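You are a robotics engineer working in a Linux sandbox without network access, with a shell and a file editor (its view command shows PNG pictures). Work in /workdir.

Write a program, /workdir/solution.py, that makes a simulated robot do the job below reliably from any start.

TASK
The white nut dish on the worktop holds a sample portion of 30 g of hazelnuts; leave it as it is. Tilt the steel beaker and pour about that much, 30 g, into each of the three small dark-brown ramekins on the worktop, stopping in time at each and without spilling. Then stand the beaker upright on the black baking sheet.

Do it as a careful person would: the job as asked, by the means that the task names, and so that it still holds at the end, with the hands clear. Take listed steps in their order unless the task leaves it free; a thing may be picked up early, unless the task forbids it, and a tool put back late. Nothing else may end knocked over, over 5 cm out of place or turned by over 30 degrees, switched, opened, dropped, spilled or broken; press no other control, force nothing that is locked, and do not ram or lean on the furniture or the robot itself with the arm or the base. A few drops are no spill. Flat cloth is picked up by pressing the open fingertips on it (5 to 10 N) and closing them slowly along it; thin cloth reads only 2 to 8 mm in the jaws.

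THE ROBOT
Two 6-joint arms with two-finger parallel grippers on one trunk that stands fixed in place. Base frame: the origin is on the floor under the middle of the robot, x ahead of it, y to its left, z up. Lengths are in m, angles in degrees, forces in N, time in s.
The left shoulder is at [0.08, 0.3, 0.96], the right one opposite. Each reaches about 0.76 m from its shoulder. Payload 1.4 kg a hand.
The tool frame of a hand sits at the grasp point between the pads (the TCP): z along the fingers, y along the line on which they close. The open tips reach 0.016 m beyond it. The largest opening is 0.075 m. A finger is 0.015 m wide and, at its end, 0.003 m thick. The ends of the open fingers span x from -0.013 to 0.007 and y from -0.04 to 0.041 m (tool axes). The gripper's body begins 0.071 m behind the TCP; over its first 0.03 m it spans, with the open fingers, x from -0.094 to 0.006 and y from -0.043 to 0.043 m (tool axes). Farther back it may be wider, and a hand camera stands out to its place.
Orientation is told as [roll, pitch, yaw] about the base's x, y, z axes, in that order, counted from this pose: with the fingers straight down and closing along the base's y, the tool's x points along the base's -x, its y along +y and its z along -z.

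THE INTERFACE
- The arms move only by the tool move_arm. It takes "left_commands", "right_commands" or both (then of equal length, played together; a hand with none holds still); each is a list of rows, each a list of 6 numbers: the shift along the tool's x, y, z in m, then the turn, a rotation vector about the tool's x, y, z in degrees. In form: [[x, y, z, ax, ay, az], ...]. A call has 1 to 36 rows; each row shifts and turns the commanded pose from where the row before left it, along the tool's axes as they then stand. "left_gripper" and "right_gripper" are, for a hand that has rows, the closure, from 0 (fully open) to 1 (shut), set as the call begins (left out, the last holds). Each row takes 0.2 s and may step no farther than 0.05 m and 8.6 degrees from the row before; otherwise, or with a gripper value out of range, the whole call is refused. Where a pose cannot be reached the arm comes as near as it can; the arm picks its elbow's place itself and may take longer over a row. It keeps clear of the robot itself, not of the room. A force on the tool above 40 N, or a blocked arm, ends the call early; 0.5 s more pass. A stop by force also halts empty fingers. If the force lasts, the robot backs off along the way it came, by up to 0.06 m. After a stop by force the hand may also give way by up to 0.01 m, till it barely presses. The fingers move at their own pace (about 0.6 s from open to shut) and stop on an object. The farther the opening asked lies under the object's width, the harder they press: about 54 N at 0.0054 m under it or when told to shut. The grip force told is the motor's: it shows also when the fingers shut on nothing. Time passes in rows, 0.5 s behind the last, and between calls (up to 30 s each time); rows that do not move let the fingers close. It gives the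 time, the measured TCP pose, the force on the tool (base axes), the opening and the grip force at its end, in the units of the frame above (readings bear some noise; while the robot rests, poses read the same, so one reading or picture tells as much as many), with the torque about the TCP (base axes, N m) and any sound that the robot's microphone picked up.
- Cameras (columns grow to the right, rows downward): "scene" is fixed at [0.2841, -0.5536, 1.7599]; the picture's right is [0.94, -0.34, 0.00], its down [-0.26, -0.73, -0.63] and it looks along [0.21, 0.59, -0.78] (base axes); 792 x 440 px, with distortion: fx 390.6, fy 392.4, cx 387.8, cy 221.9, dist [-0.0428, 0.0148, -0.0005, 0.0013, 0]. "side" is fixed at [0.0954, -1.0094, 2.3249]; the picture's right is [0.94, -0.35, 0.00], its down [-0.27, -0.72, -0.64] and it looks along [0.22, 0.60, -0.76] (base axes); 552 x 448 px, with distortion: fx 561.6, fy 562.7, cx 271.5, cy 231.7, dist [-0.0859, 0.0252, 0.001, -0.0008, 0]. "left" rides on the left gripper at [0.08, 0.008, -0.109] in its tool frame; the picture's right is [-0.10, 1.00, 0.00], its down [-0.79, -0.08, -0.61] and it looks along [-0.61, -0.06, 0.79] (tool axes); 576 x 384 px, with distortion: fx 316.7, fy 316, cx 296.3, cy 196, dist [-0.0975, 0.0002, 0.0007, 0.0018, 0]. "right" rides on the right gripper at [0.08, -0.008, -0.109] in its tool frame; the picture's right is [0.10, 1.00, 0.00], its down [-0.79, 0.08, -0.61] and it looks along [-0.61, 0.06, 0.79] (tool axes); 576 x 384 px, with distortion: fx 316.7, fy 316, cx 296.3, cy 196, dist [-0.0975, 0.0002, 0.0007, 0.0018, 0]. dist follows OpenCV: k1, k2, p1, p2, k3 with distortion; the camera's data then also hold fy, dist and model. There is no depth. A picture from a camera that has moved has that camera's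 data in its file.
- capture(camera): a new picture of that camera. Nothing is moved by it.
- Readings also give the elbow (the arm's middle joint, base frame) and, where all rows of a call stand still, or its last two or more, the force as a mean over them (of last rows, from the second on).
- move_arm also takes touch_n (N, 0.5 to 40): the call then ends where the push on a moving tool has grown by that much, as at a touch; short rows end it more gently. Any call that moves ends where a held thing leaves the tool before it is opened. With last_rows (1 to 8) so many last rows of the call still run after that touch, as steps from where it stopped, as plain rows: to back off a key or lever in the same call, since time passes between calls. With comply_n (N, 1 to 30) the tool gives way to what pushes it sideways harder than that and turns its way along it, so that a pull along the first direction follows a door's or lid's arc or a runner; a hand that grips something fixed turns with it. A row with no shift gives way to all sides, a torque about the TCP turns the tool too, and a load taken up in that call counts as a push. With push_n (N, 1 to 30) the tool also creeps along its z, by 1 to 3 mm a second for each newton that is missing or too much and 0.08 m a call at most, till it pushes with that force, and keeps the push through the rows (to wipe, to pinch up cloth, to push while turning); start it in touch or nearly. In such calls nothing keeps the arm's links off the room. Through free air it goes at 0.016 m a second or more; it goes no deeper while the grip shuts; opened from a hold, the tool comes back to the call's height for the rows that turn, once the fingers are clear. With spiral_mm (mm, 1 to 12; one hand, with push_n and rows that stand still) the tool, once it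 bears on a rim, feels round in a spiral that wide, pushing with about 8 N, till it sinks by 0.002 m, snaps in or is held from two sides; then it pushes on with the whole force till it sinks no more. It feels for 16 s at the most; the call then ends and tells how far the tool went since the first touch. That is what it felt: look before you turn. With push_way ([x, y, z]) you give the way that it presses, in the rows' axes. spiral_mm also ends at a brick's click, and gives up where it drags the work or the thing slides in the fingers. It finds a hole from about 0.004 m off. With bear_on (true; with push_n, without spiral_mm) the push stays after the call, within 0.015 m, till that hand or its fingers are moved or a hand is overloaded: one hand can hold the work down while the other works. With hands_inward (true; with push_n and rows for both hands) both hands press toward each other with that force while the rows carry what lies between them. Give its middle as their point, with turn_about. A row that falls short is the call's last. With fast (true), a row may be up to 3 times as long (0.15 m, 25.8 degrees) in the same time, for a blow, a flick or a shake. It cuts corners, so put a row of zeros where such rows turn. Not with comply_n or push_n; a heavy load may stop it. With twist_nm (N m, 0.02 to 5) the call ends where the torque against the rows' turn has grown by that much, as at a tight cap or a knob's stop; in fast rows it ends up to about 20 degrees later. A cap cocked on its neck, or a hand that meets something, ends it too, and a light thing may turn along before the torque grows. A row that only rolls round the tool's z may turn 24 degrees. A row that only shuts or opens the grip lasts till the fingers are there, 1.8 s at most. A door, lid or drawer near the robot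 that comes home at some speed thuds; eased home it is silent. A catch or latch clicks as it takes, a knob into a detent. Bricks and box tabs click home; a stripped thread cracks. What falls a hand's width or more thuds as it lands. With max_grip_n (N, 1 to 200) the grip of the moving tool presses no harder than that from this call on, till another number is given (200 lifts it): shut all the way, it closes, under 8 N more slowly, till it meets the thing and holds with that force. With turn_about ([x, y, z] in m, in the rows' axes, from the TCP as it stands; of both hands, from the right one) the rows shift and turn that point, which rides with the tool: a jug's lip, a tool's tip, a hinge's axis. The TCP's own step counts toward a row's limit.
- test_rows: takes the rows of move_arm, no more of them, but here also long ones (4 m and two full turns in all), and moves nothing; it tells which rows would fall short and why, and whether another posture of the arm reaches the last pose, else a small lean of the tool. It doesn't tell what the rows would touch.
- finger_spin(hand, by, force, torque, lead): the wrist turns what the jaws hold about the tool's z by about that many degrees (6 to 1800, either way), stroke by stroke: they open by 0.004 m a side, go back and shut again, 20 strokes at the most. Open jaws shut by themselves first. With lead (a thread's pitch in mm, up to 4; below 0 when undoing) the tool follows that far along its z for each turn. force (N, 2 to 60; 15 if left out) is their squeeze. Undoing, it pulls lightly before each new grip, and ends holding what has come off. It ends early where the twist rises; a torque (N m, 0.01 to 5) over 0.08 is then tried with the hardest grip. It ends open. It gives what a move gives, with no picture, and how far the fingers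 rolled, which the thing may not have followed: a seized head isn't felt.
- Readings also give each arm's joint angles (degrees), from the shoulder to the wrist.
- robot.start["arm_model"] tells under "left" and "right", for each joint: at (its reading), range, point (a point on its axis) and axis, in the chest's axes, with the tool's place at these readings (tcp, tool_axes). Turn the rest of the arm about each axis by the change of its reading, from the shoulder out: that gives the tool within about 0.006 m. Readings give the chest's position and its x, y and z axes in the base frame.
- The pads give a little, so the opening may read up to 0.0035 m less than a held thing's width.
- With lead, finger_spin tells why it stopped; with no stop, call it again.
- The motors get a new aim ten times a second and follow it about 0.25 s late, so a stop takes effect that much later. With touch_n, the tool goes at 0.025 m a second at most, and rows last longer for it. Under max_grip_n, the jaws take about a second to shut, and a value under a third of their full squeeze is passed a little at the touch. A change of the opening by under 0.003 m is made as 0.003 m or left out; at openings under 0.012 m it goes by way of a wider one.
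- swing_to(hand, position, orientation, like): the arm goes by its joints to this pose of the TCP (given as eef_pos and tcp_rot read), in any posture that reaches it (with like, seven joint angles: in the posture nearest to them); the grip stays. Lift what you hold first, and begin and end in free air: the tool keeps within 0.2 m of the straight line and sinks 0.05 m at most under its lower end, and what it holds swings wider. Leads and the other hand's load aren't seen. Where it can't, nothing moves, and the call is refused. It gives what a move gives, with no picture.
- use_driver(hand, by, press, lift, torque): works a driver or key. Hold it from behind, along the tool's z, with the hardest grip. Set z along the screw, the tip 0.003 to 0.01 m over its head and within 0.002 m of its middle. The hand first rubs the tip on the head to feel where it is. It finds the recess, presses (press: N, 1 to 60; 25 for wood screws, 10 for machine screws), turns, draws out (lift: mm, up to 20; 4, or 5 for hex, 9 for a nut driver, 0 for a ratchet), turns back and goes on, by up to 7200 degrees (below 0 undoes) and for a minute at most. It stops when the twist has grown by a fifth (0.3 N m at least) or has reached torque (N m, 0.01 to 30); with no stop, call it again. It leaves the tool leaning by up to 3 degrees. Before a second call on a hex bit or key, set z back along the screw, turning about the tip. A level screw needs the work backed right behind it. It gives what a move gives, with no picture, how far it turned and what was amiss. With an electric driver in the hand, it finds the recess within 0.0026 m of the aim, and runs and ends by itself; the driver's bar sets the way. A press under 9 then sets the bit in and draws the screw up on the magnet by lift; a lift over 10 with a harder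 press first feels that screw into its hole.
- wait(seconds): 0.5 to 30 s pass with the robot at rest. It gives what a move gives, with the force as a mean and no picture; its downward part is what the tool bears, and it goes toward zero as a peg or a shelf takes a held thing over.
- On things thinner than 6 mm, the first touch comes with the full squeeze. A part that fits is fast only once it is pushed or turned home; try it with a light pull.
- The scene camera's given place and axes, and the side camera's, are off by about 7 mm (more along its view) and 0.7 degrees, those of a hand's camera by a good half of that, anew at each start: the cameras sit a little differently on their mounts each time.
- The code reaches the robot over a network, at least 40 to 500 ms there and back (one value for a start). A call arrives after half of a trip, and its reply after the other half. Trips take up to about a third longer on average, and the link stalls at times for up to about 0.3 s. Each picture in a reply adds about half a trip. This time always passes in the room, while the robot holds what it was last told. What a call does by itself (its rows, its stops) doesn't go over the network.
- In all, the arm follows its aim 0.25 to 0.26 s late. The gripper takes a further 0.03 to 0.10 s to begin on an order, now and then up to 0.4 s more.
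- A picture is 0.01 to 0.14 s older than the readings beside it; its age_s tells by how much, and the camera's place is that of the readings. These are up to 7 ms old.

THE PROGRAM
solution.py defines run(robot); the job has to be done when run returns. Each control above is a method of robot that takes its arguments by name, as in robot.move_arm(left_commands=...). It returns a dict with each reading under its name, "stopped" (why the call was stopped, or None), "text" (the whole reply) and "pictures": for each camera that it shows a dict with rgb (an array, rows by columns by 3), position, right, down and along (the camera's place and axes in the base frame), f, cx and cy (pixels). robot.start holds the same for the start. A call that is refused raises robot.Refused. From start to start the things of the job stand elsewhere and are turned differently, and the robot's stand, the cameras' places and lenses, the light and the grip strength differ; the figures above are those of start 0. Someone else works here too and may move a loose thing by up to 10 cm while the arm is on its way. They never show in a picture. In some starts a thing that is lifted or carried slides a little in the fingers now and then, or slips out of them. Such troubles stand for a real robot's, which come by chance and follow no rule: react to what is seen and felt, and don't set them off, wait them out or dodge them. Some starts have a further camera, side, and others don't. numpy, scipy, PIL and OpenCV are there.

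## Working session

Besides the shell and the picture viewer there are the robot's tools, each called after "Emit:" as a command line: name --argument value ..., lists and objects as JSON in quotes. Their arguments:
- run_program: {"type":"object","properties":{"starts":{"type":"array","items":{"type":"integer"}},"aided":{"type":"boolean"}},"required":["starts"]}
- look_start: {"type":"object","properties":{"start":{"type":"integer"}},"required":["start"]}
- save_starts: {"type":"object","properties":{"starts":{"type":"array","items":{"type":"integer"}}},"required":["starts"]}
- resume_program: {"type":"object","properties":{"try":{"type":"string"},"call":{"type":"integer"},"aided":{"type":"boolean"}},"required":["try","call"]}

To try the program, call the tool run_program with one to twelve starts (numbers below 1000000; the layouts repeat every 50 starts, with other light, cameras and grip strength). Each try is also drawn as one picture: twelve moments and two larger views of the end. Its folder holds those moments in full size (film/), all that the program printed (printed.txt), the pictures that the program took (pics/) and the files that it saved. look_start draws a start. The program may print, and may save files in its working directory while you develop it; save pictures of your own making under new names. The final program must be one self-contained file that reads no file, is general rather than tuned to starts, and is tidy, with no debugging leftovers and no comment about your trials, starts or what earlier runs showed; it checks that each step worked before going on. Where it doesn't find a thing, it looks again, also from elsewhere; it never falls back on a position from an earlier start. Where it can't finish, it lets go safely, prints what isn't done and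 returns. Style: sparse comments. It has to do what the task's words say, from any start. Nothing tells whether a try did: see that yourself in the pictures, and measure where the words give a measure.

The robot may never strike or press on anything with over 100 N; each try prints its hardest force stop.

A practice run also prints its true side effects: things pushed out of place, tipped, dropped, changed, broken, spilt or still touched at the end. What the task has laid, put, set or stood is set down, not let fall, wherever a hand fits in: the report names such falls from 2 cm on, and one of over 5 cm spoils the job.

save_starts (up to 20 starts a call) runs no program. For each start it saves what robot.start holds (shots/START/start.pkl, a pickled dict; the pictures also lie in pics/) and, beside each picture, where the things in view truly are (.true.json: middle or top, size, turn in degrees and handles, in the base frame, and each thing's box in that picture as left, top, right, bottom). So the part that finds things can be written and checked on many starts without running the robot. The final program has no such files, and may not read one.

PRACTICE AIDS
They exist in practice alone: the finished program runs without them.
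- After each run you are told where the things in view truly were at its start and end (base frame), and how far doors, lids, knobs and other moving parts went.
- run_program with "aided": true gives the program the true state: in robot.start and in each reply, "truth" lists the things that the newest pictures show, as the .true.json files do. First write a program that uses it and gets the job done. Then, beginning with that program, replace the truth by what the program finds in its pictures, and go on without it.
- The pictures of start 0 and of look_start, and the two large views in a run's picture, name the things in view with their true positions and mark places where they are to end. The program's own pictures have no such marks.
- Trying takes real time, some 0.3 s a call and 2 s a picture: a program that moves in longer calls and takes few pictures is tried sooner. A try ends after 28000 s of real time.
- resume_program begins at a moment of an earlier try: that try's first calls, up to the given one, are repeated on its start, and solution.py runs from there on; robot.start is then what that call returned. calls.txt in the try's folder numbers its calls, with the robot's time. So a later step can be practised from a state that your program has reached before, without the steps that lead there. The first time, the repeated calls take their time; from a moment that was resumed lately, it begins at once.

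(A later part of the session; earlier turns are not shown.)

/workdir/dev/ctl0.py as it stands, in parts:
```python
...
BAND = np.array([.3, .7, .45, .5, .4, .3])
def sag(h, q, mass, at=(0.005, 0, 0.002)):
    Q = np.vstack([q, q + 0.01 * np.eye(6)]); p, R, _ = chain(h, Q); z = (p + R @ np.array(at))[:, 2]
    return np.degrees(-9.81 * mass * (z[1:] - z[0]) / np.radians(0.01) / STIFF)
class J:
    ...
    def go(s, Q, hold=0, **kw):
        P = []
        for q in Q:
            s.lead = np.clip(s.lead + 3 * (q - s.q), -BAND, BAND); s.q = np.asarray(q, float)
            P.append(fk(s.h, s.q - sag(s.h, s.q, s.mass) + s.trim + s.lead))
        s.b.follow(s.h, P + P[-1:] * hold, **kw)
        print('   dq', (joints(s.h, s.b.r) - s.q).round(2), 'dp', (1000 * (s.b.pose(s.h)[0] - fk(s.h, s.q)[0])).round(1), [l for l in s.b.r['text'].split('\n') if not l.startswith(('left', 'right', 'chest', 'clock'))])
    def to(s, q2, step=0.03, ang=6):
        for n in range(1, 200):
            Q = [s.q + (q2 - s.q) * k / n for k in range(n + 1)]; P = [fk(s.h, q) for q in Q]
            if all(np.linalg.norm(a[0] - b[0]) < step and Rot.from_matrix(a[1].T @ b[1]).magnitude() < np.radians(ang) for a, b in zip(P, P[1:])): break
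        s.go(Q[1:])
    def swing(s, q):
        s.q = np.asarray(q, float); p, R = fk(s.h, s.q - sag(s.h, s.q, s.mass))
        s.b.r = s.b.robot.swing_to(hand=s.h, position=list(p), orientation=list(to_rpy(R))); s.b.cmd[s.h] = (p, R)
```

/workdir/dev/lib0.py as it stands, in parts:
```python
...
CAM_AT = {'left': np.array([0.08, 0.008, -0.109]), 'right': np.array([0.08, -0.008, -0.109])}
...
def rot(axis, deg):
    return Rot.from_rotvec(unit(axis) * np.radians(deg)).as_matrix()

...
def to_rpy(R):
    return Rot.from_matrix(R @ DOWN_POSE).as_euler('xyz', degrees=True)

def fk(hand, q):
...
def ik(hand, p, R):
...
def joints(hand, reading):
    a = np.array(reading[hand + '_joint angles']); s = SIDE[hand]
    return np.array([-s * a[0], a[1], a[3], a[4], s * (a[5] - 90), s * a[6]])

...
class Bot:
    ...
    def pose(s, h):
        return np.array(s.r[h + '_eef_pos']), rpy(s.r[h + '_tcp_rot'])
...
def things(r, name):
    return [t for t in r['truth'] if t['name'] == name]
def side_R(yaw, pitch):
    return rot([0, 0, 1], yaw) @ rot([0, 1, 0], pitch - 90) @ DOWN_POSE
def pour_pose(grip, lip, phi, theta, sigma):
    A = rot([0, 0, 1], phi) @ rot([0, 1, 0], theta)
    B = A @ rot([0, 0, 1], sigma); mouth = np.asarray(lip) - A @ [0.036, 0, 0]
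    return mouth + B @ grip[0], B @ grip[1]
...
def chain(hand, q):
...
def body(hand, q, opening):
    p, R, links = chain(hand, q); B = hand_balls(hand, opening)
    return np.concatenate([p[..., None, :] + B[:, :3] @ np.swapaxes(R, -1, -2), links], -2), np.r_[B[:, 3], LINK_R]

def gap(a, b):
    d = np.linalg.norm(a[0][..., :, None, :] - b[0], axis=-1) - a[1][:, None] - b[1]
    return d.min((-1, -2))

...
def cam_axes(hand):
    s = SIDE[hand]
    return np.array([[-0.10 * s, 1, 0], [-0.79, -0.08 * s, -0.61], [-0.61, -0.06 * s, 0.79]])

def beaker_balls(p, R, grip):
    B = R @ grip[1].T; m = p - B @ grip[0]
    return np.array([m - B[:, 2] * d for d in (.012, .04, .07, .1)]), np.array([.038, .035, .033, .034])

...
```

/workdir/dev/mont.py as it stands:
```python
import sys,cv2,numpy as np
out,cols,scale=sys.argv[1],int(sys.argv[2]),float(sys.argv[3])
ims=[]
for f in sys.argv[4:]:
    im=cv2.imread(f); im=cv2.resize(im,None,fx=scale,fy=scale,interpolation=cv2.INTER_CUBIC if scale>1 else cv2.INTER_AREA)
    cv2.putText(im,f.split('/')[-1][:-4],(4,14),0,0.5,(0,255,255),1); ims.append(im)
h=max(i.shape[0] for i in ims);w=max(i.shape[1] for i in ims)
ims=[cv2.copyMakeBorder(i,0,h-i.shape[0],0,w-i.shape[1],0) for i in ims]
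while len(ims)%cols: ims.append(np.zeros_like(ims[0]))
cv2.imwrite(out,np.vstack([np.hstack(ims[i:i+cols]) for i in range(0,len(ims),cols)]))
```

View /workdir/m.png

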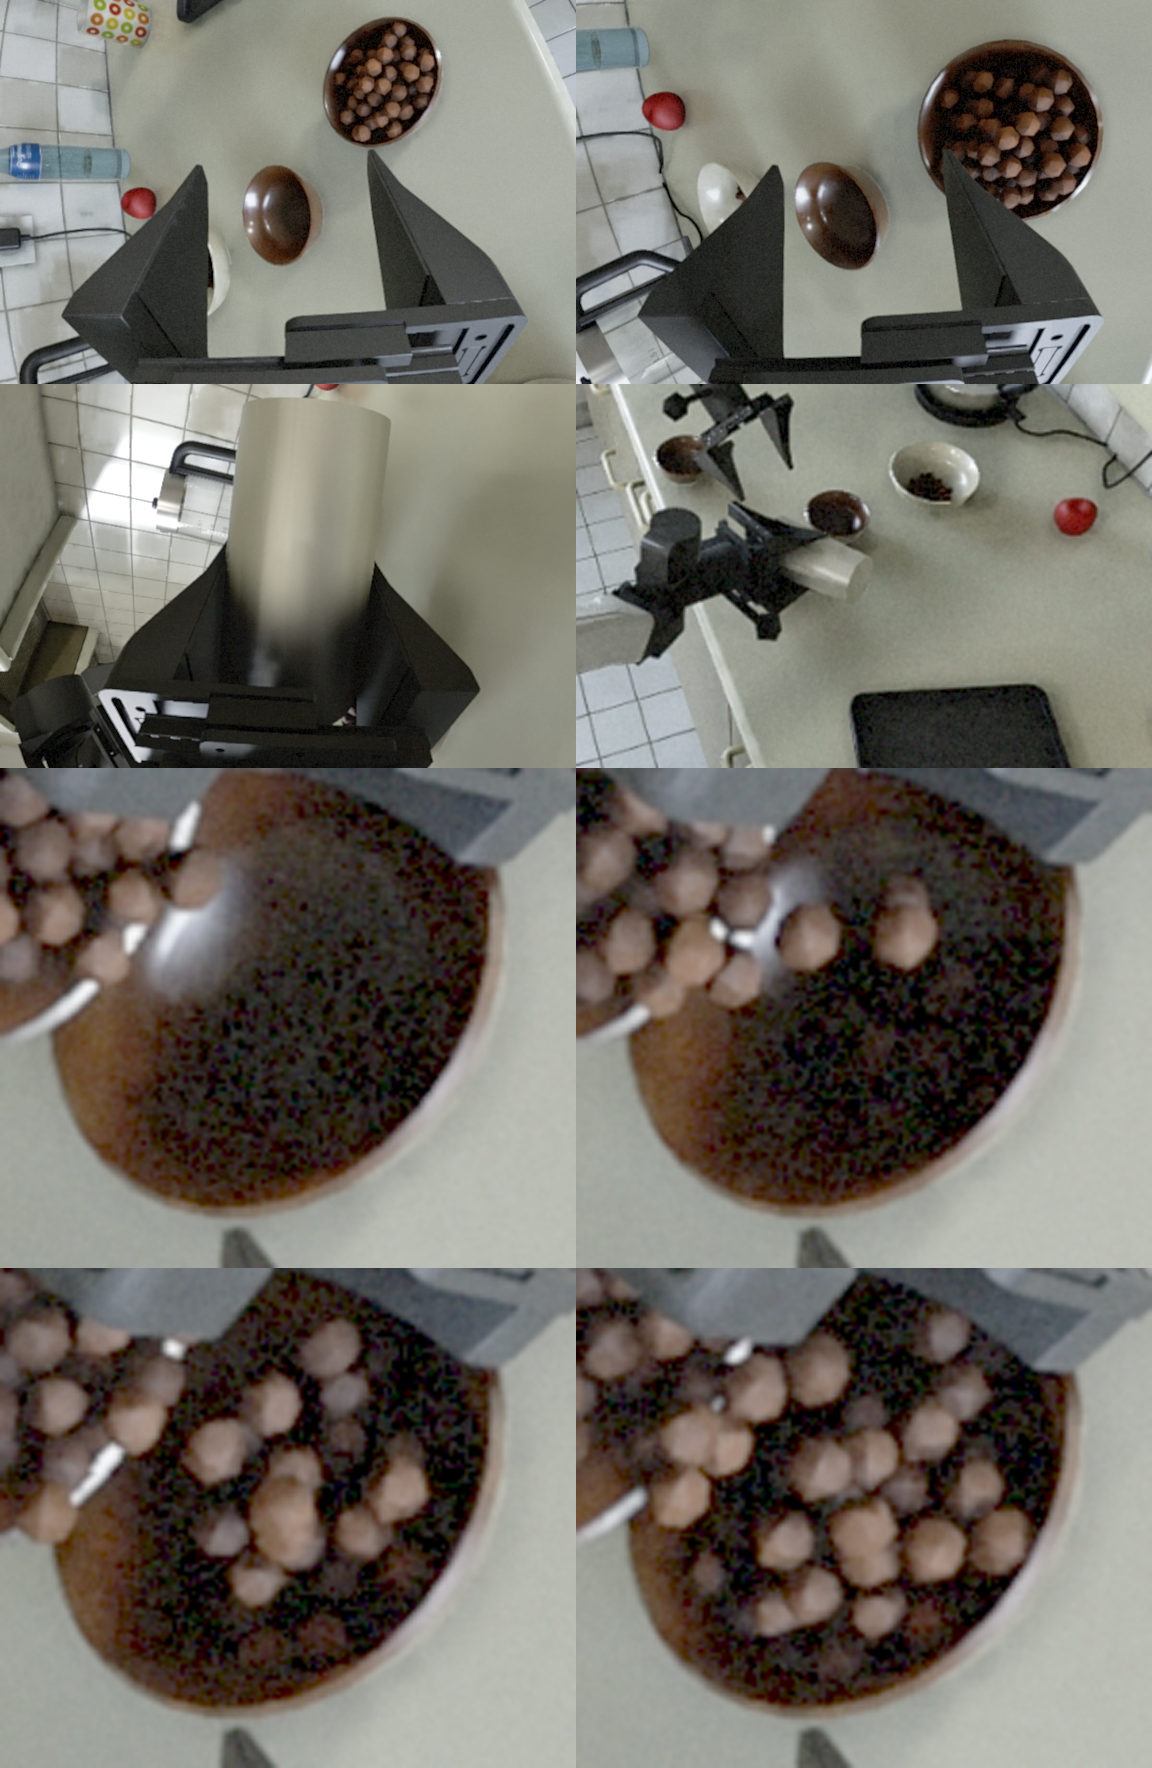

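```bash
cd /workdir; cat > dev/e5.py <<'E'
import io, contextlib
def quiet(f, *a, **k):
    with contextlib.redirect_stdout(io.StringIO()): return f(*a, **k)
def tau4(h, r):
    q = joints(h, r); p, R, links = chain(h, q); ax = rot([0, 0, 1], q[0]) @ [0, 1, 0]
    return ax @ (np.array(r[h + '_moment']) + np.cross(p - links[6], r[h + '_contact_force']))
def series(b, h, q0, amp, prof, n, tag):
    D = []; T = []
    for i in range(n + 1):
        s = (-1) ** i
        quiet(b.follow, h, [fk(h, q0 + np.array([0, 0, 0, s * amp * k, 0, 0])) for k in (prof if i else [1])])
        D.append(joints(h, b.r)[3] - q0[3] - s * amp); T.append(tau4(h, b.r))
    D = np.array(D[1:]); m = (D[1:] + D[:-1]) / 2
    print(tag, amp, prof, 'mean %.3f' % D.mean(), 'half %.2f' % ((D[::2].mean() - D[1::2].mean()) / 2), 'sd %.3f %.3f pair sd %.3f' % (D[::2].std(ddof=1), D[1::2].std(ddof=1), m.std()), 'tau %.3f' % np.mean(T), D.round(2), b.r['clock'])
    quiet(b.follow, h, [fk(h, q0)])
    return D
def run(robot):
    b = Bot(robot); h = 'right'
    q0 = ik(h, np.array([0.62, -0.17, 1.12]), side_R(13, 10))[0].round(); p, R = fk(h, q0); print(q0)
    b.r = robot.swing_to(hand=h, position=list(p), orientation=list(to_rpy(R))); b.cmd[h] = (p, R)
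    for amp, prof in [(1, [1]), (2, [1]), (4, [1]), (1.5, [0, 1]), (3, [-.33, .33, 1]), (1.5, [-.6, -.2, .2, .6, 1]), (0.7, [1])]:
        series(b, h, q0, amp, prof, 12, 'W')
E
cat dev/lib0.py dev/ctl0.py dev/e5.py > solution.py
```

```text
(no output)
```

Emit:
resume_program --try "004_start0" --call 19 --aided true

```text
start 0: the program ran to its end; ended at 165 s after 99 calls; force stops 0; side effects: steel beaker is still touched; picture: runs/007_start0/film.png
truly, at the start (base frame, m): steel beaker middle [0.697, -0.036, 0.983], turned 83.0 degrees; ramekin middle [0.523, 0.042, 0.941], turned 62.0 degrees; ramekin middle [0.478, 0.288, 0.941], turned -143.0 degrees; ramekin middle [0.646, 0.105, 0.941], turned 174.0 degrees; small baking sheet middle [0.643, -0.268, 0.929], turned 164.0 degrees; bowl cupboard drawer middle [0.649, 0.3, 0.792], slid to 0.0 (shut 0.0, open 0.41); food box cupboard drawer middle [0.65, -0.215, 0.793], slid to 0.0 (shut 0.0, open 0.41)
truly, at the end (base frame, m): steel beaker middle [0.613, -0.168, 1.083], turned 77.0 degrees; ramekin middle [0.523, 0.042, 0.941], turned 62.0 degrees; ramekin middle [0.478, 0.288, 0.941], turned -143.0 degrees; ramekin middle [0.646, 0.105, 0.941], turned 174.0 degrees; small baking sheet middle [0.643, -0.268, 0.929], turned 164.0 degrees; food box cupboard drawer middle [0.65, -0.215, 0.793], slid to 0.0 (shut 0.0, open 0.41); spotted mug middle [0.91, -0.336, 0.974], turned -130.0 degrees; nut dish middle [0.81, 0.13, 0.943], turned 0.0 degrees; tomato middle [0.973, 0.003, 0.944], turned 0.0 degrees; sticky note middle [0.69, 0.015, 1.505], turned -90.0 degrees; bowl cupboard drawer middle [0.649, 0.3, 0.792], slid to 0.0 (shut 0.0, open 0.41)
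truly, parts that move: bowl cupboard drawer slides from 0 (shut) to 410 (open) mm: 0 at the start, 0 to 0 on the way, 0 at the end; food box cupboard drawer slides from 0 (shut) to 410 (open) mm: 0 at the start, 0 to 0 on the way, 0 at the end; switch turns from 0 (shut) to 14 (open) degrees: 0 at the start, 0 to 0 on the way, 0 at the end
[13. 16. 89. -6. -0. -0.]
W 1 [1] mean 4.033 half 0.57 sd 0.110 0.137 pair sd 0.083 tau 0.416 [4.6 3.4 4.7 3.3 4.4 3.5 4.7 3.4 4.6 3.7 4.6 3.5] 48.5
W 2 [1] mean 3.658 half 0.61 sd 0.197 0.217 pair sd 0.110 tau 0.292 [3.9 3.2 4.5 3.1 4.3 3.1 4.3 2.9 4.3 3.3 4.3 2.7] 65.1
W 4 [1] mean 3.908 half 0.46 sd 0.350 0.315 pair sd 0.262 tau 0.707 [4.5 3.7 4.8 3.7 4.2 3.6 4.6 3.6 3.8 3.  4.3 3.1] 81.3
W 1.5 [0, 1] mean 3.850 half 0.65 sd 0.237 0.228 pair sd 0.178 tau 1.002 [4.6 3.  4.4 3.1 4.8 3.6 4.6 3.  4.1 3.3 4.5 3.2] 100.0
W 3 [-0.33, 0.33, 1] mean 3.883 half 0.68 sd 0.418 0.126 pair sd 0.202 tau 1.130 [4.6 3.1 4.7 3.1 5.1 3.1 3.9 3.2 4.3 3.4 4.8 3.3] 121.1
W 1.5 [-0.6, -0.2, 0.2, 0.6, 1] mean 3.800 half 0.55 sd 0.207 0.327 pair sd 0.168 tau 0.492 [4.4 3.5 4.1 3.6 4.7 3.  4.4 3.5 4.3 3.1 4.2 2.8] 146.9
W 0.7 [1] mean 3.783 half 0.47 sd 0.259 0.293 pair sd 0.235 tau 0.490 [4.5 3.8 4.6 3.3 4.2 3.3 4.2 3.2 4.1 2.9 3.9 3.4] 163.3
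```

```bash
cd /workdir; cat >> dev/ctl0.py <<'E'
import io, contextlib
def quiet(f, *a, **k):
    with contextlib.redirect_stdout(io.StringIO()): return f(*a, **k)
def change(a, b):
    d = cv2.GaussianBlur(a['rgb'].astype('f4') - b['rgb'].astype('f4'), (0, 0), 2)
    return int((np.abs(d[..., 0]) > 6).sum())
def tilt_of(b, h, grip):
    return np.degrees(np.arccos((b.pose(h)[1] @ grip[1].T)[2, 2]))
E
cat > dev/e6.py <<'E'
C = np.array([0.615, -0.075]); GRIP = (np.array([0, 0, -0.0574]), side_R(0, 20))
def at(th, z=0.98, c=C):
    yaw = np.degrees(np.arctan2(c[1] + .3, c[0] - .06)); phi = yaw + 90; u = rot([0, 0, 1], phi) @ [1, 0, 0]
    return ik('right', *pour_pose(GRIP, np.array([*c, z + max(0, 80 - th) * 0.002]) - 0.018 * u, phi, th, -75))[0]
def run(robot):
    b = Bot(robot); h = 'right'; A = J(b, h); A.mass = 0.28
    A.swing(ik(h, np.array([0.62, -0.12, 1.10]), side_R(20, 20))[0])
    A.to(at(0)); A.go([at(t) for t in range(5, 61, 5)])
    L = J(b, 'left'); L.swing([0, 0, 100, 20, -50, 100]); L.to(np.array(VIEW))
    th = 60; last = quiet(b.snap, 'left', str(th))
    while th < 116:
        d = 2 if th < 90 else 1
        quiet(A.go, [at(th + d * k / 2) for k in (1, 2)]); th += d
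        r = quiet(b.snap, 'left', str(th)); ch = []
        for i in range(25 if th > 88 else 0):
            r2 = quiet(b.snap, 'left', '%d-%d' % (th, i)); ch.append(change(r['pictures']['left'], r2['pictures']['left'])); r = r2
            if ch[-1] < 30: break
        print(th, b.r['clock'], '%.1f' % tilt_of(b, h, GRIP), [t['tilt'] for t in things(r, 'steel beaker')], ch)
        if len(ch) > 2: A.mass -= 0.03
E
cat dev/lib0.py dev/ctl0.py dev/e6.py > solution.py; python3 - <<'E'
from solution import *
print(at(116))
O=[]
for th in (70,95,115):
    q=at(th);O+=[body('right',q,.065),beaker_balls(*fk('right',q),GRIP)]
O=(np.vstack([o[0] for o in O]),np.hstack([o[1] for o in O]))
rng=np.random.default_rng(0);hand='left';n=1500000
q=rng.uniform([-60,-10,20,-30,-84,-114],[0,70,140,84,84,114],(n,6));p,R,_=chain(hand,q);e=p+R@CAM_AT[hand]
c=np.array([*C,0.99]);d=c-e;L=np.linalg.norm(d,axis=1);x=np.einsum('ni,nij->nj',d,R)@cam_axes(hand).T;u,v=x[:,0]/x[:,2],x[:,1]/x[:,2]
el=np.degrees(np.arcsin(-d[:,2]/L));az=np.degrees(np.arctan2(-d[:,1],-d[:,0]))
ok=(x[:,2]>0)&(L<.25)&(el>20)&(el<36)&(abs(az-100)<15)&(abs(u)<.3)&(v<-.18)&(v>-.36)
q,L,el,az,u,v=[a[ok] for a in(q,L,el,az,u,v)];b=body(hand,q,.075);g=gap(b,O);lo=(b[0][...,2]-b[1]).min(-1)
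for i in np.argsort(L+(g<.025)+(lo<.985))[:6]: print(q[i].round(),L[i],el[i],az[i],u[i],v[i],g[i],lo[i])
E
```

```text
[ 28.2994  37.2153  99.4485 -42.0849 -30.6705 117.1762]
[ -18.   32.   94.  -24.  -56. -112.] 0.22772517798025316 28.05116241944642 85.00419486850107 -0.27881302733084656 -0.2404898927157649 0.03045152383797814 1.0055540702867352
[ -25.   50.   27.   73.  -22. -100.] 0.2478298031910458 27.740511941931107 93.01471022359281 0.28061609434336593 -0.19211975151152696 0.03998618790969686 0.9948395545049775
[-35.  48.  53.  16. -16. -63.] 0.12207899660001557 23.018208714203926 100.16256888305355 -0.2266043911336511 -0.29137633903982335 -0.03639622635932588 0.9876410345683357
[-37.  42.  58.  18.  -3. -62.] 0.1631001561992961 25.000328040681197 110.58752465283935 -0.1860174645991299 -0.23122556996931576 -0.0415489721481003 0.9941620555637659
[-31.  50.  37.  42. -22. -70.] 0.17133359264008532 26.46820650284116 95.77940912194387 -0.11653477364915198 -0.2574557904199925 -0.01957471505453146 0.9942482193350128
[-28.  49.  32.  55. -29. -80.] 0.2054395526863492 27.666829014741737 94.01290401198703 -0.010252695491664262 -0.31067743342249365 -0.004856351470784262 0.9960359605224354
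```

```bash
cd /workdir; sed -i 's/^def at/VIEW = [-18, 32, 94, -24, -56, -112.]\ndef at/; s/L.swing(\[0, 0, 100, 20, -50, 100\])/L.swing([0, 0, 100, 20, -50, 100]); L.to(np.array([0, 0, 90, 0, -30, 0.]));L.to(np.array([0, 5, 95, -10, -50, -110.]))/; s/th < 116/th < 114/' dev/e6.py; cat dev/lib0.py dev/ctl0.py dev/e6.py > solution.py
```

```text
(no output)
```

Emit:
resume_program --try "004_start0" --call 19 --aided true

```text
start 0: the program ran to its end; ended at 304 s after 342 calls; force stops 0; side effects: steel beaker tipped; spilled 167 ml or g; steel beaker is still touched; something was spilt; picture: runs/008_start0/film.png
truly, at the start (base frame, m): steel beaker middle [0.697, -0.036, 0.983], turned 83.0 degrees; ramekin middle [0.523, 0.042, 0.941], turned 62.0 degrees; ramekin middle [0.478, 0.288, 0.941], turned -143.0 degrees; ramekin middle [0.646, 0.105, 0.941], turned 174.0 degrees; small baking sheet middle [0.643, -0.268, 0.929], turned 164.0 degrees; bowl cupboard drawer middle [0.649, 0.3, 0.792], slid to 0.0 (shut 0.0, open 0.41); food box cupboard drawer middle [0.65, -0.215, 0.793], slid to 0.0 (shut 0.0, open 0.41)
truly, at the end (base frame, m): steel beaker middle [0.632, -0.131, 1.004], turned -56.0 degrees; ramekin middle [0.523, 0.042, 0.941], turned 62.0 degrees; ramekin middle [0.478, 0.288, 0.941], turned -143.0 degrees; ramekin middle [0.646, 0.105, 0.941], turned 174.0 degrees; small baking sheet middle [0.643, -0.268, 0.929], turned 164.0 degrees; food box cupboard drawer middle [0.65, -0.215, 0.793], slid to 0.0 (shut 0.0, open 0.41); nut dish middle [0.81, 0.13, 0.943], turned 0.0 degrees; spotted mug middle [0.91, -0.336, 0.974], turned -130.0 degrees; tomato middle [0.973, 0.003, 0.944], turned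 0.0 degrees; bowl cupboard drawer middle [0.649, 0.3, 0.792], slid to 0.0 (shut 0.0, open 0.41); water bottle middle [1.07, -0.105, 1.046], turned -70.0 degrees
truly, parts that move: bowl cupboard drawer slides from 0 (shut) to 410 (open) mm: 0 at the start, 0 to 0 on the way, 0 at the end; food box cupboard drawer slides from 0 (shut) to 410 (open) mm: 0 at the start, 0 to 0 on the way, 0 at the end; switch turns from 0 (shut) to 14 (open) degrees: 0 at the start, 0 to 0 on the way, 0 at the end; lid turns from 0 (shut) to 82 (open) degrees: -0 at the start, -0 to -0 on the way, -0 at the end
 dq [-0.2 -0.2  0.6 -0.2  0.1 -0.1] dp [-2.1 -1.1 -2. ] []
62 54.0 61.7 [60] []
64 56.1 63.8 [62] []
66 58.1 65.9 [64] []
68 60.2 67.6 [66] []
70 62.2 69.6 [68] []
72 64.2 71.6 [70] []
74 66.2 73.7 [72] []
76 68.2 75.8 [74] []
78 70.3 77.5 [76] []
80 72.3 79.7 [78] []
82 74.3 81.6 [80] []
84 76.3 83.7 [82] []
86 78.5 85.8 [84] []
88 80.6 87.6 [86] []
90 82.7 89.8 [88] [127101, 88085, 155, 152, 14582, 150, 122929, 123, 4773, 2043, 13982, 120131, 68, 120275, 120713, 132519, 23258, 117, 36630, 84554, 155, 178, 49425, 133913, 74]
91 101.5 90.5 [89] [164, 129, 277, 127323, 2963, 101, 135218, 61004, 16533, 1266, 55517, 131764, 26]
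92 112.3 92.1 [90] [200, 31170, 9497, 23132, 86786, 47345, 54038, 190, 25]
93 120.4 92.7 [91] [131531, 30, 3884, 5]
94 125.0 93.6 [92] [98, 112621, 90174, 21]
95 129.8 94.4 [93] [11082, 4992, 55, 235, 45305, 128162, 24]
96 136.5 95.4 [94] [54249, 48042, 110, 36110, 302, 67, 81241, 113767, 55, 60491, 45336, 8798, 191, 125, 687, 72, 14399, 29]
97 150.5 96.4 [95] [9]
98 153.2 97.5 [96] [46, 150, 27813, 44119, 35005, 22744, 84, 64841, 127633, 98191, 136278, 136732, 50882, 139, 100, 50175, 28184, 6246, 7355, 100073, 106072, 134197, 135934, 54179, 144511]
99 172.2 98.6 [97] [125073, 4986, 17333, 381, 6]
100 177.6 99.4 [98] [100796, 8776, 6359, 12133, 47581, 100975, 72478, 595, 205, 111378, 163, 70792, 125058, 94410, 43967, 84, 109489, 44360, 80, 95, 1502, 663, 56268, 32831, 216]
101 196.4 100.6 [99] [4860, 408, 237, 20932, 107855, 154, 112735, 262, 44590, 369, 337, 18677, 140823, 19]
102 207.7 101.6 [100] [64430, 58524, 6954, 117253, 103334, 97822, 109958, 29001, 50258, 213, 122142, 139012, 90939, 187, 117175, 12581, 558, 43793, 122808, 67793, 110444, 126463, 34, 54761, 123877]
103 226.6 102.6 [101] [4731, 88205, 94623, 121343, 119140, 40805, 21158, 87478, 326, 135, 47393, 132689, 132082, 359, 1874, 128045, 89617, 24544, 1473, 129951, 105718, 172, 63420, 364, 45858]
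104 245.7 103.5 [102] [1195, 160, 64, 104302, 108806, 0]
105 251.7 104.3 [103] [122904, 65136, 35, 1543, 15]
106 257.1 105.4 [104] [1655, 64212, 43, 15]
107 261.8 106.3 [105] [45709, 278, 96408, 49, 132836, 174, 10]
108 268.4 107.1 [106] [48, 33872, 0]
109 272.4 107.8 [106] [36830, 129590, 124288, 3611, 9]
110 277.9 109.1 [108] [16774, 114176, 81143, 112181, 74, 51274, 17989, 62169, 63747, 41524, 92807, 113970, 80, 31968, 0]
111 290.1 110.5 [109] [0]
112 292.8 111.3 [110] [105594, 350, 26]
113 296.8 112.2 [111] [34008, 101492, 68707, 123769, 117282, 0]
114 302.8 113.4 [112] [13]
```

```bash
cd /workdir; python3 - <<'E'
import glob,pickle,cv2,numpy as np
F=sorted(glob.glob('runs/008_start0/snap*'))
calls=[l.split() for l in open('runs/008_start0/calls.txt')]
tt=[float(c[1]) for c in calls if c[3]=='capture'][-len(F):]
prev=None;rows=[];out=[];keep=[]
for f,t in zip(F,tt):
    im=pickle.load(open(f,'rb'))['pictures']['left']['rgb'].astype('f4')
    m=im.mean((0,1));im=im*85/m
    if prev is not None:
        d=cv2.GaussianBlur(im-prev,(0,0),2)[...,0]; n=int((np.abs(d)>6).sum())
        out.append('%s:%.0f:%d'%(f.split('_')[-1][:-4],t,n))
    prev=im;keep.append(m[1])
print(' '.join(o for o in out if int(o.split(':')[2])>60)); print(np.round(keep[20:50],1))
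E
P=runs/008_start0/pics; python3 dev/mont.py m.png 2 1 $(ls $P/*left.png | sed -n '1p;16p;130p;$p')
```

```text
62:54:20588 64:56:17997 66:59:16329 68:61:15266 70:63:19184 72:65:18687 74:67:19805 76:69:17710 78:71:16271 80:73:21031 82:75:12247 84:77:11501 86:79:10408 88:81:12901 90:83:13745 90-0:84:353 90-1:84:123 90-2:85:157 90-3:86:221 90-4:86:199 90-5:87:182 90-6:88:188 90-7:88:159 90-8:89:174 90-9:90:120 90-10:90:97 90-11:91:171 90-12:92:189 90-13:92:162 90-14:93:114 90-15:94:102 90-16:94:121 90-17:95:147 90-19:96:166 90-20:97:209 90-21:98:165 90-22:98:68 90-23:99:265 90-24:100:171 91:102:5959 91-0:102:318 91-1:103:251 91-2:104:348 91-3:105:116 91-4:105:237 91-5:106:161 91-7:107:166 91-8:108:135 91-9:109:88 91-10:109:93 92:113:13121 92-0:113:207 92-1:114:86 92-2:115:68 92-3:115:63 92-4:116:177 92-7:118:76 93:121:13472 93-2:123:117 94:126:5335 94-0:126:167 94-1:127:216 95:130:11721 95-0:131:178 95-1:132:408 95-2:132:66 95-3:133:174 95-4:134:75 95-5:134:250 95-6:135:74 96:137:13361 96-0:138:144 96-1:138:140 96-2:139:188 96-3:140:262 96-4:140:278 96-5:141:104 96-6:142:111 96-7:142:125 96-8:143:90 96-10:144:94 96-11:145:115 96-12:146:133 96-13:146:177 96-14:147:77 96-15:148:89 97:151:9952 97-0:152:63 98:154:5656 98-0:154:102 98-1:155:234 98-2:156:139 98-3:156:166 98-4:157:161 98-6:158:141 98-7:159:112 98-8:160:114 98-10:161:97 98-11:162:75 98-12:162:147 98-13:163:138 98-14:164:141 98-15:165:176 98-16:165:125 98-20:168:92 98-22:169:160 99:173:10042 99-0:173:108 99-1:174:86 99-2:175:188 99-3:175:148 100:178:43588 100-0:179:15098 100-1:179:10680 100-2:180:8050 100-3:181:8099 100-4:181:7424 100-5:182:9009 100-6:183:7700 100-7:183:1008 100-8:184:339 100-9:185:528 100-10:186:288 100-11:186:298 100-12:187:390 100-13:188:280 100-14:188:1038 100-15:189:225 100-16:190:281 100-17:190:407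 100-18:191:179 100-19:192:214 100-20:192:273 100-21:193:195 100-22:194:74 100-23:194:331 100-24:195:318 101:197:16354 101-0:198:244 101-1:198:556 101-2:199:516 101-3:199:300 101-4:200:467 101-5:201:331 101-6:201:309 101-7:202:280 101-8:203:206 101-9:203:556 101-10:204:471 101-11:205:250 101-12:206:1023 101-13:206:166 102:208:15781 102-0:209:468 102-1:210:450 102-2:210:607 102-3:211:593 102-4:212:537 102-5:212:586 102-6:213:518 102-7:214:405 102-8:214:372 102-9:215:284 102-10:216:219 102-11:216:369 102-12:217:162 102-13:218:350 102-14:218:273 102-15:219:131 102-16:220:274 102-17:220:188 102-18:221:148 102-19:222:463 102-20:222:305 102-21:223:230 102-22:224:119 102-23:224:132 102-24:225:260 103:227:16136 103-0:228:199 103-1:228:183 103-2:229:284 103-3:230:116 103-4:230:127 103-5:231:113 103-6:232:235 103-7:232:163 103-8:233:172 103-9:234:139 103-10:235:243 103-11:235:288 103-12:236:137 103-13:237:247 103-14:237:172 103-15:238:201 103-16:239:242 103-17:239:115 103-18:240:71 103-19:241:91 103-20:241:78 103-21:242:165 103-24:244:199 104:246:7257 104-0:247:77 104-1:248:270 104-2:248:135 105:252:6165 105-1:254:139 105-3:255:102 106:258:7901 107:262:8793 107-0:263:65 107-4:266:93 107-5:266:134 108:269:7357 108-0:270:80 109:273:7930 110:278:111300 110-0:279:28004 110-1:280:3863 110-2:280:3265 110-3:281:763 110-4:282:108 110-12:287:128 111:291:12501 112:293:9566 113:297:7217 113-0:298:79 113-1:299:89 113-3:300:254 113-4:301:129 114:303:11312
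[77.4 76.8 70.2 69.  71.5 69.2 72.  65.7 66.1 72.4 78.8 70.3 73.4 72.5
 75.9 70.9 71.8 70.7 74.5 65.5 65.4 69.2 69.4 69.9 68.5 75.6 73.3 72.8
 63.6 67.9]
```

View /workdir/m.png

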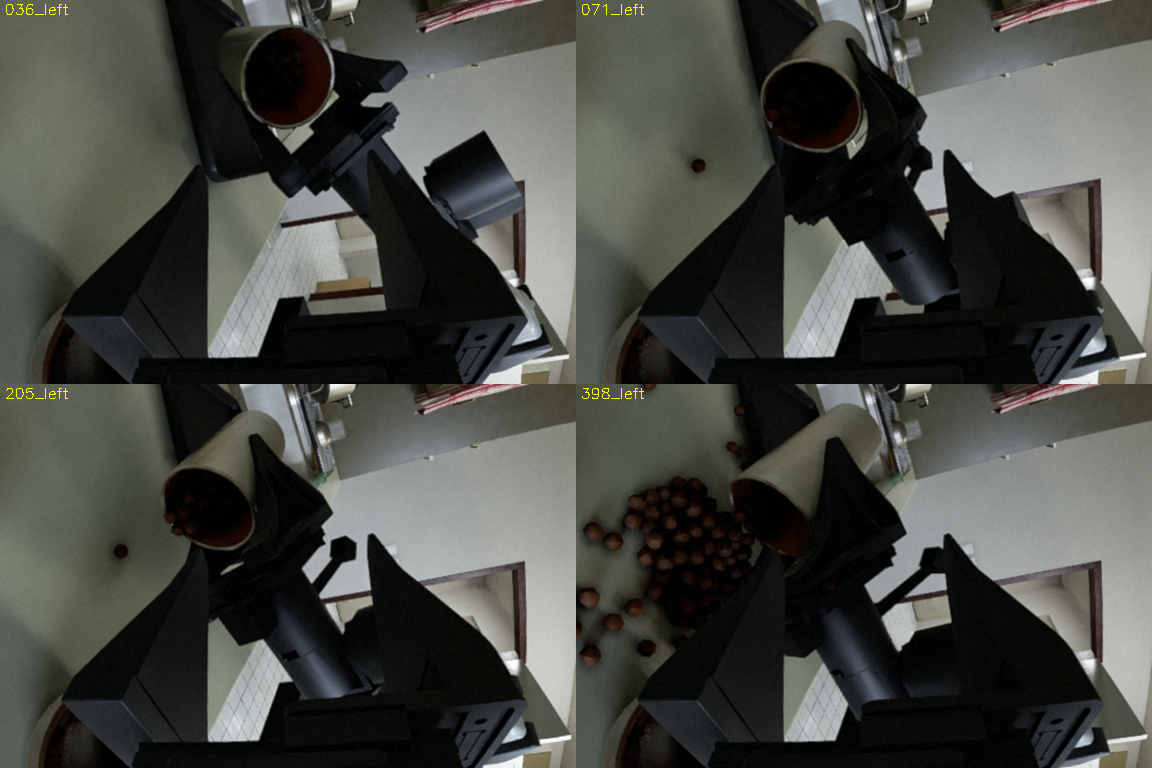

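```bash
cd /workdir; python3 - <<'E'
import glob,pickle,cv2,numpy as np
F=sorted(glob.glob('runs/008_start0/snap*'))
D={f.split('_')[-1][:-4]:f for f in F}
ims=[]
for k in '66 70 74 78 80 82 86 88 90 99-4 100 100-0 100-1 100-2 100-3 100-4 100-5 100-6 100-7 100-24 109-4 110 110-0 110-1 110-2 110-3 110-4 114'.split():
    im=pickle.load(open(D[k],'rb'))['pictures']['left']['rgb'][:,:,::-1].astype('f4');im=im*85/im.mean()
    im=(np.clip(im/200,0,1)**0.5*255).astype('u1')[10:300,0:340 ]
    im=cv2.resize(im,None,fx=.75,fy=.75,interpolation=cv2.INTER_AREA);cv2.putText(im,k,(4,14),0,0.5,(0,255,255),1);ims.append(im)
cv2.imwrite('m.png',np.vstack([np.hstack(ims[i:i+7]) for i in range(0,len(ims),7)]))
E
```

```text
(no output)
```

View /workdir/m.png

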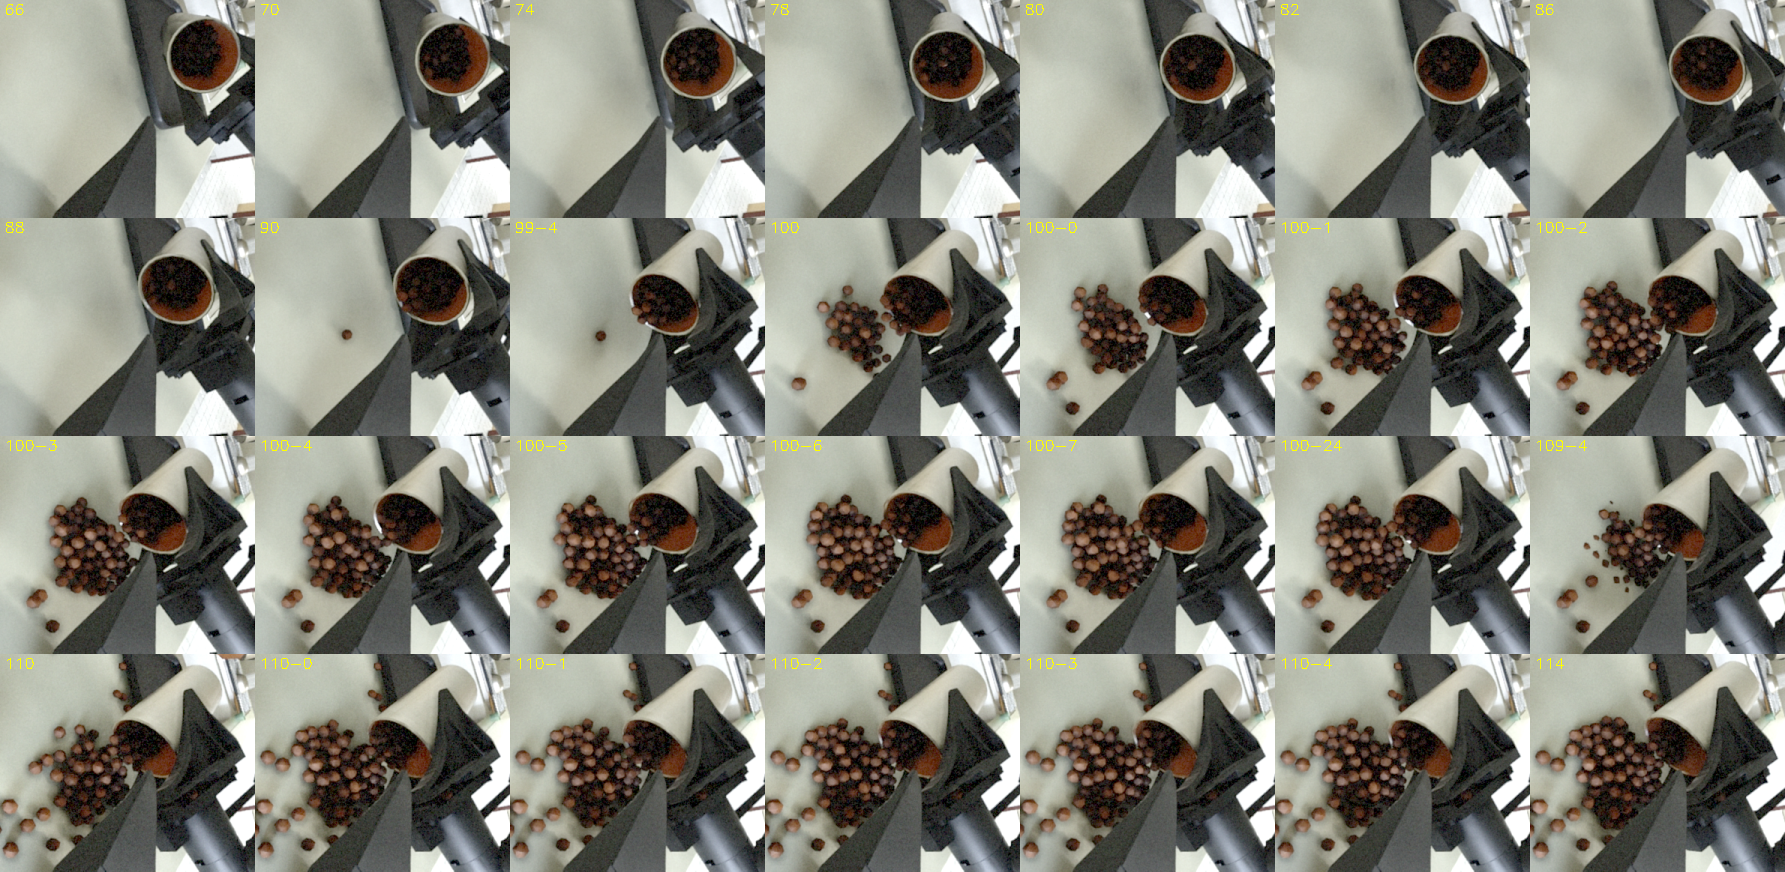

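```bash
cd /workdir; cat >> dev/ctl0.py <<'E'
def norm(r, cam='left'):
    im = r['pictures'][cam]['rgb'].astype('f4'); return im * 85 / im.mean((0, 1))
E
cat > dev/e7base.py <<'E'
C = np.array([0.615, -0.075]); GRIP = (np.array([0, 0, -0.0574]), side_R(0, 20))
VIEW = [-18, 32, 94, -24, -56, -112.]
def at(th, z=0.98, c=C):
    yaw = np.degrees(np.arctan2(c[1] + .3, c[0] - .06)); phi = yaw + 90; u = rot([0, 0, 1], phi) @ [1, 0, 0]
    return ik('right', *pour_pose(GRIP, np.array([*c, z + max(0, 70 - th) * 0.002]) - 0.018 * u, phi, th, -75))[0]
def resume(robot, th):
    b = Bot(robot); A = J(b, 'right'); A.mass = 0.28; A.q = at(th); A.lead = BAND * np.sign(at(th) - at(th - 5))
    b.cmd['right'] = fk('right', A.q - sag('right', A.q, A.mass) + A.lead)
    return b, A
def dark(r):
    im = cv2.GaussianBlur(norm(r)[60:280, 0:165, 1], (0, 0), 1.5); return int((im < 40).sum())
E
cat > dev/e7.py <<'E'
def run(robot):
    b, A = resume(robot, 70)
    d0 = dark(quiet(b.snap, 'left', '70')); n = 0
    for pk in range(84, 112, 2):
        quiet(A.go, [at(t) for t in (pk - 15, pk - 7.5, pk, pk - 7.5, pk - 15)])
        r = quiet(b.snap, 'left', str(pk)); r2 = quiet(b.snap, 'left', '%d-1' % pk); d = dark(r2)
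        print(pk, b.r['clock'], '%.1f' % tilt_of(b, 'right', GRIP), dark(r), d)
        if d > d0 + 60: n += 1
        d0 = d
        if n >= 4: break
E
cat dev/lib0.py dev/ctl0.py dev/e7base.py dev/e7.py > solution.py; sed -n 1,24p runs/008_start0/calls.txt | tr '\n' ';'
```

```text
1 1.8 s move_arm;2 3.7 s move_arm;3 5.6 s move_arm;4 7.4 s move_arm;5 10.3 s move_arm;6 12.2 s move_arm;7 13.4 s move_arm;8 14.6 s move_arm;9 15.0 s capture;10 19.0 s move_arm;11 19.4 s capture;12 22.2 s move_arm;13 22.7 s capture;14 25.3 s move_arm;15 25.7 s capture;16 26.4 s capture;17 28.9 s move_arm;18 29.4 s capture;19 31.4 s move_arm;20 33.0 s swing_to;21 34.6 s move_arm;22 37.9 s move_arm;23 39.1 s swing_to;24 44.2 s move_arm;
```

```bash
cd /workdir; sed -n 25,40p runs/008_start0/calls.txt | tr '\n' ';'
```

```text
25 49.1 s move_arm;26 52.0 s move_arm;27 52.5 s capture;28 54.0 s move_arm;29 54.5 s capture;30 56.1 s move_arm;31 56.5 s capture;32 58.1 s move_arm;33 58.6 s capture;34 60.2 s move_arm;35 60.6 s capture;36 62.2 s move_arm;37 62.6 s capture;38 64.2 s move_arm;39 64.6 s capture;40 66.2 s move_arm;
```

Emit:
resume_program --try "008_start0" --call 36 --aided true

```text
start 0: the program ran to its end; ended at 96 s after 31 calls; force stops 0; side effects: steel beaker tipped; spilled 26 ml or g; steel beaker is still touched; something was spilt; picture: runs/009_start0/film.png
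truly, at the start (base frame, m): steel beaker middle [0.697, -0.036, 0.983], turned 83.0 degrees; ramekin middle [0.523, 0.042, 0.941], turned 62.0 degrees; ramekin middle [0.478, 0.288, 0.941], turned -143.0 degrees; ramekin middle [0.646, 0.105, 0.941], turned 174.0 degrees; small baking sheet middle [0.643, -0.268, 0.929], turned 164.0 degrees; bowl cupboard drawer middle [0.649, 0.3, 0.792], slid to 0.0 (shut 0.0, open 0.41); food box cupboard drawer middle [0.65, -0.215, 0.793], slid to 0.0 (shut 0.0, open 0.41)
truly, at the end (base frame, m): steel beaker middle [0.64, -0.145, 1.019], turned 50.0 degrees; ramekin middle [0.523, 0.042, 0.941], turned 62.0 degrees; ramekin middle [0.478, 0.288, 0.941], turned -143.0 degrees; ramekin middle [0.646, 0.105, 0.941], turned 174.0 degrees; small baking sheet middle [0.643, -0.268, 0.929], turned 164.0 degrees; food box cupboard drawer middle [0.65, -0.215, 0.793], slid to 0.0 (shut 0.0, open 0.41); nut dish middle [0.81, 0.13, 0.943], turned 0.0 degrees; spotted mug middle [0.91, -0.336, 0.974], turned -130.0 degrees; tomato middle [0.973, 0.003, 0.944], turned 0.0 degrees; bowl cupboard drawer middle [0.649, 0.3, 0.792], slid to 0.0 (shut 0.0, open 0.41); water bottle middle [1.07, -0.105, 1.046], turned -70.0 degrees
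truly, parts that move: bowl cupboard drawer slides from 0 (shut) to 410 (open) mm: 0 at the start, 0 to 0 on the way, 0 at the end; food box cupboard drawer slides from 0 (shut) to 410 (open) mm: 0 at the start, 0 to 0 on the way, 0 at the end; switch turns from 0 (shut) to 14 (open) degrees: 0 at the start, 0 to 0 on the way, 0 at the end; lid turns from 0 (shut) to 82 (open) degrees: -0 at the start, -0 to -0 on the way, -0 at the end
84 64.8 68.8 2877 2870
86 68.1 70.9 2876 2873
88 71.4 72.9 2867 2878
90 74.7 74.6 2871 2870
92 78.0 76.8 2872 2870
94 81.3 79.0 2870 2872
96 84.6 80.9 3021 3011
98 87.9 83.0 4569 4544
100 91.3 84.8 5114 5129
102 94.6 86.8 7074 7054
```

```bash
cd /workdir; cat > dev/seq.py <<'E'
import sys,glob,pickle,cv2,numpy as np
run,pat,box,sc,cols=sys.argv[1],sys.argv[2],[int(v) for v in sys.argv[3].split(',')],float(sys.argv[4]),int(sys.argv[5])
import re
ims=[]
for f in sorted(glob.glob(f'runs/{run}*/snap*')):
    k=f.split('/')[-1][9:-4]
    if not re.search(pat,k): continue
    im=list(pickle.load(open(f,'rb'))['pictures'].values())[0]['rgb'][:,:,::-1].astype('f4');im=im*85/im.mean()
    im=(np.clip(im/200,0,1)**0.5*255).astype('u1')[box[1]:box[3],box[0]:box[2]]
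    im=cv2.resize(im,None,fx=sc,fy=sc,interpolation=cv2.INTER_CUBIC if sc>1 else cv2.INTER_AREA);cv2.putText(im,k,(4,14),0,0.5,(0,255,255),1);ims.append(im)
while len(ims)%cols: ims.append(ims[0]*0)
cv2.imwrite('m.png',np.vstack([np.hstack(ims[i:i+cols]) for i in range(0,len(ims),cols)]))
E
python3 dev/seq.py 009 '(90|92|94|96|98|100|102)-1|_102$' 0,10,340,300 1.2 4
```

```text
(no output)
```

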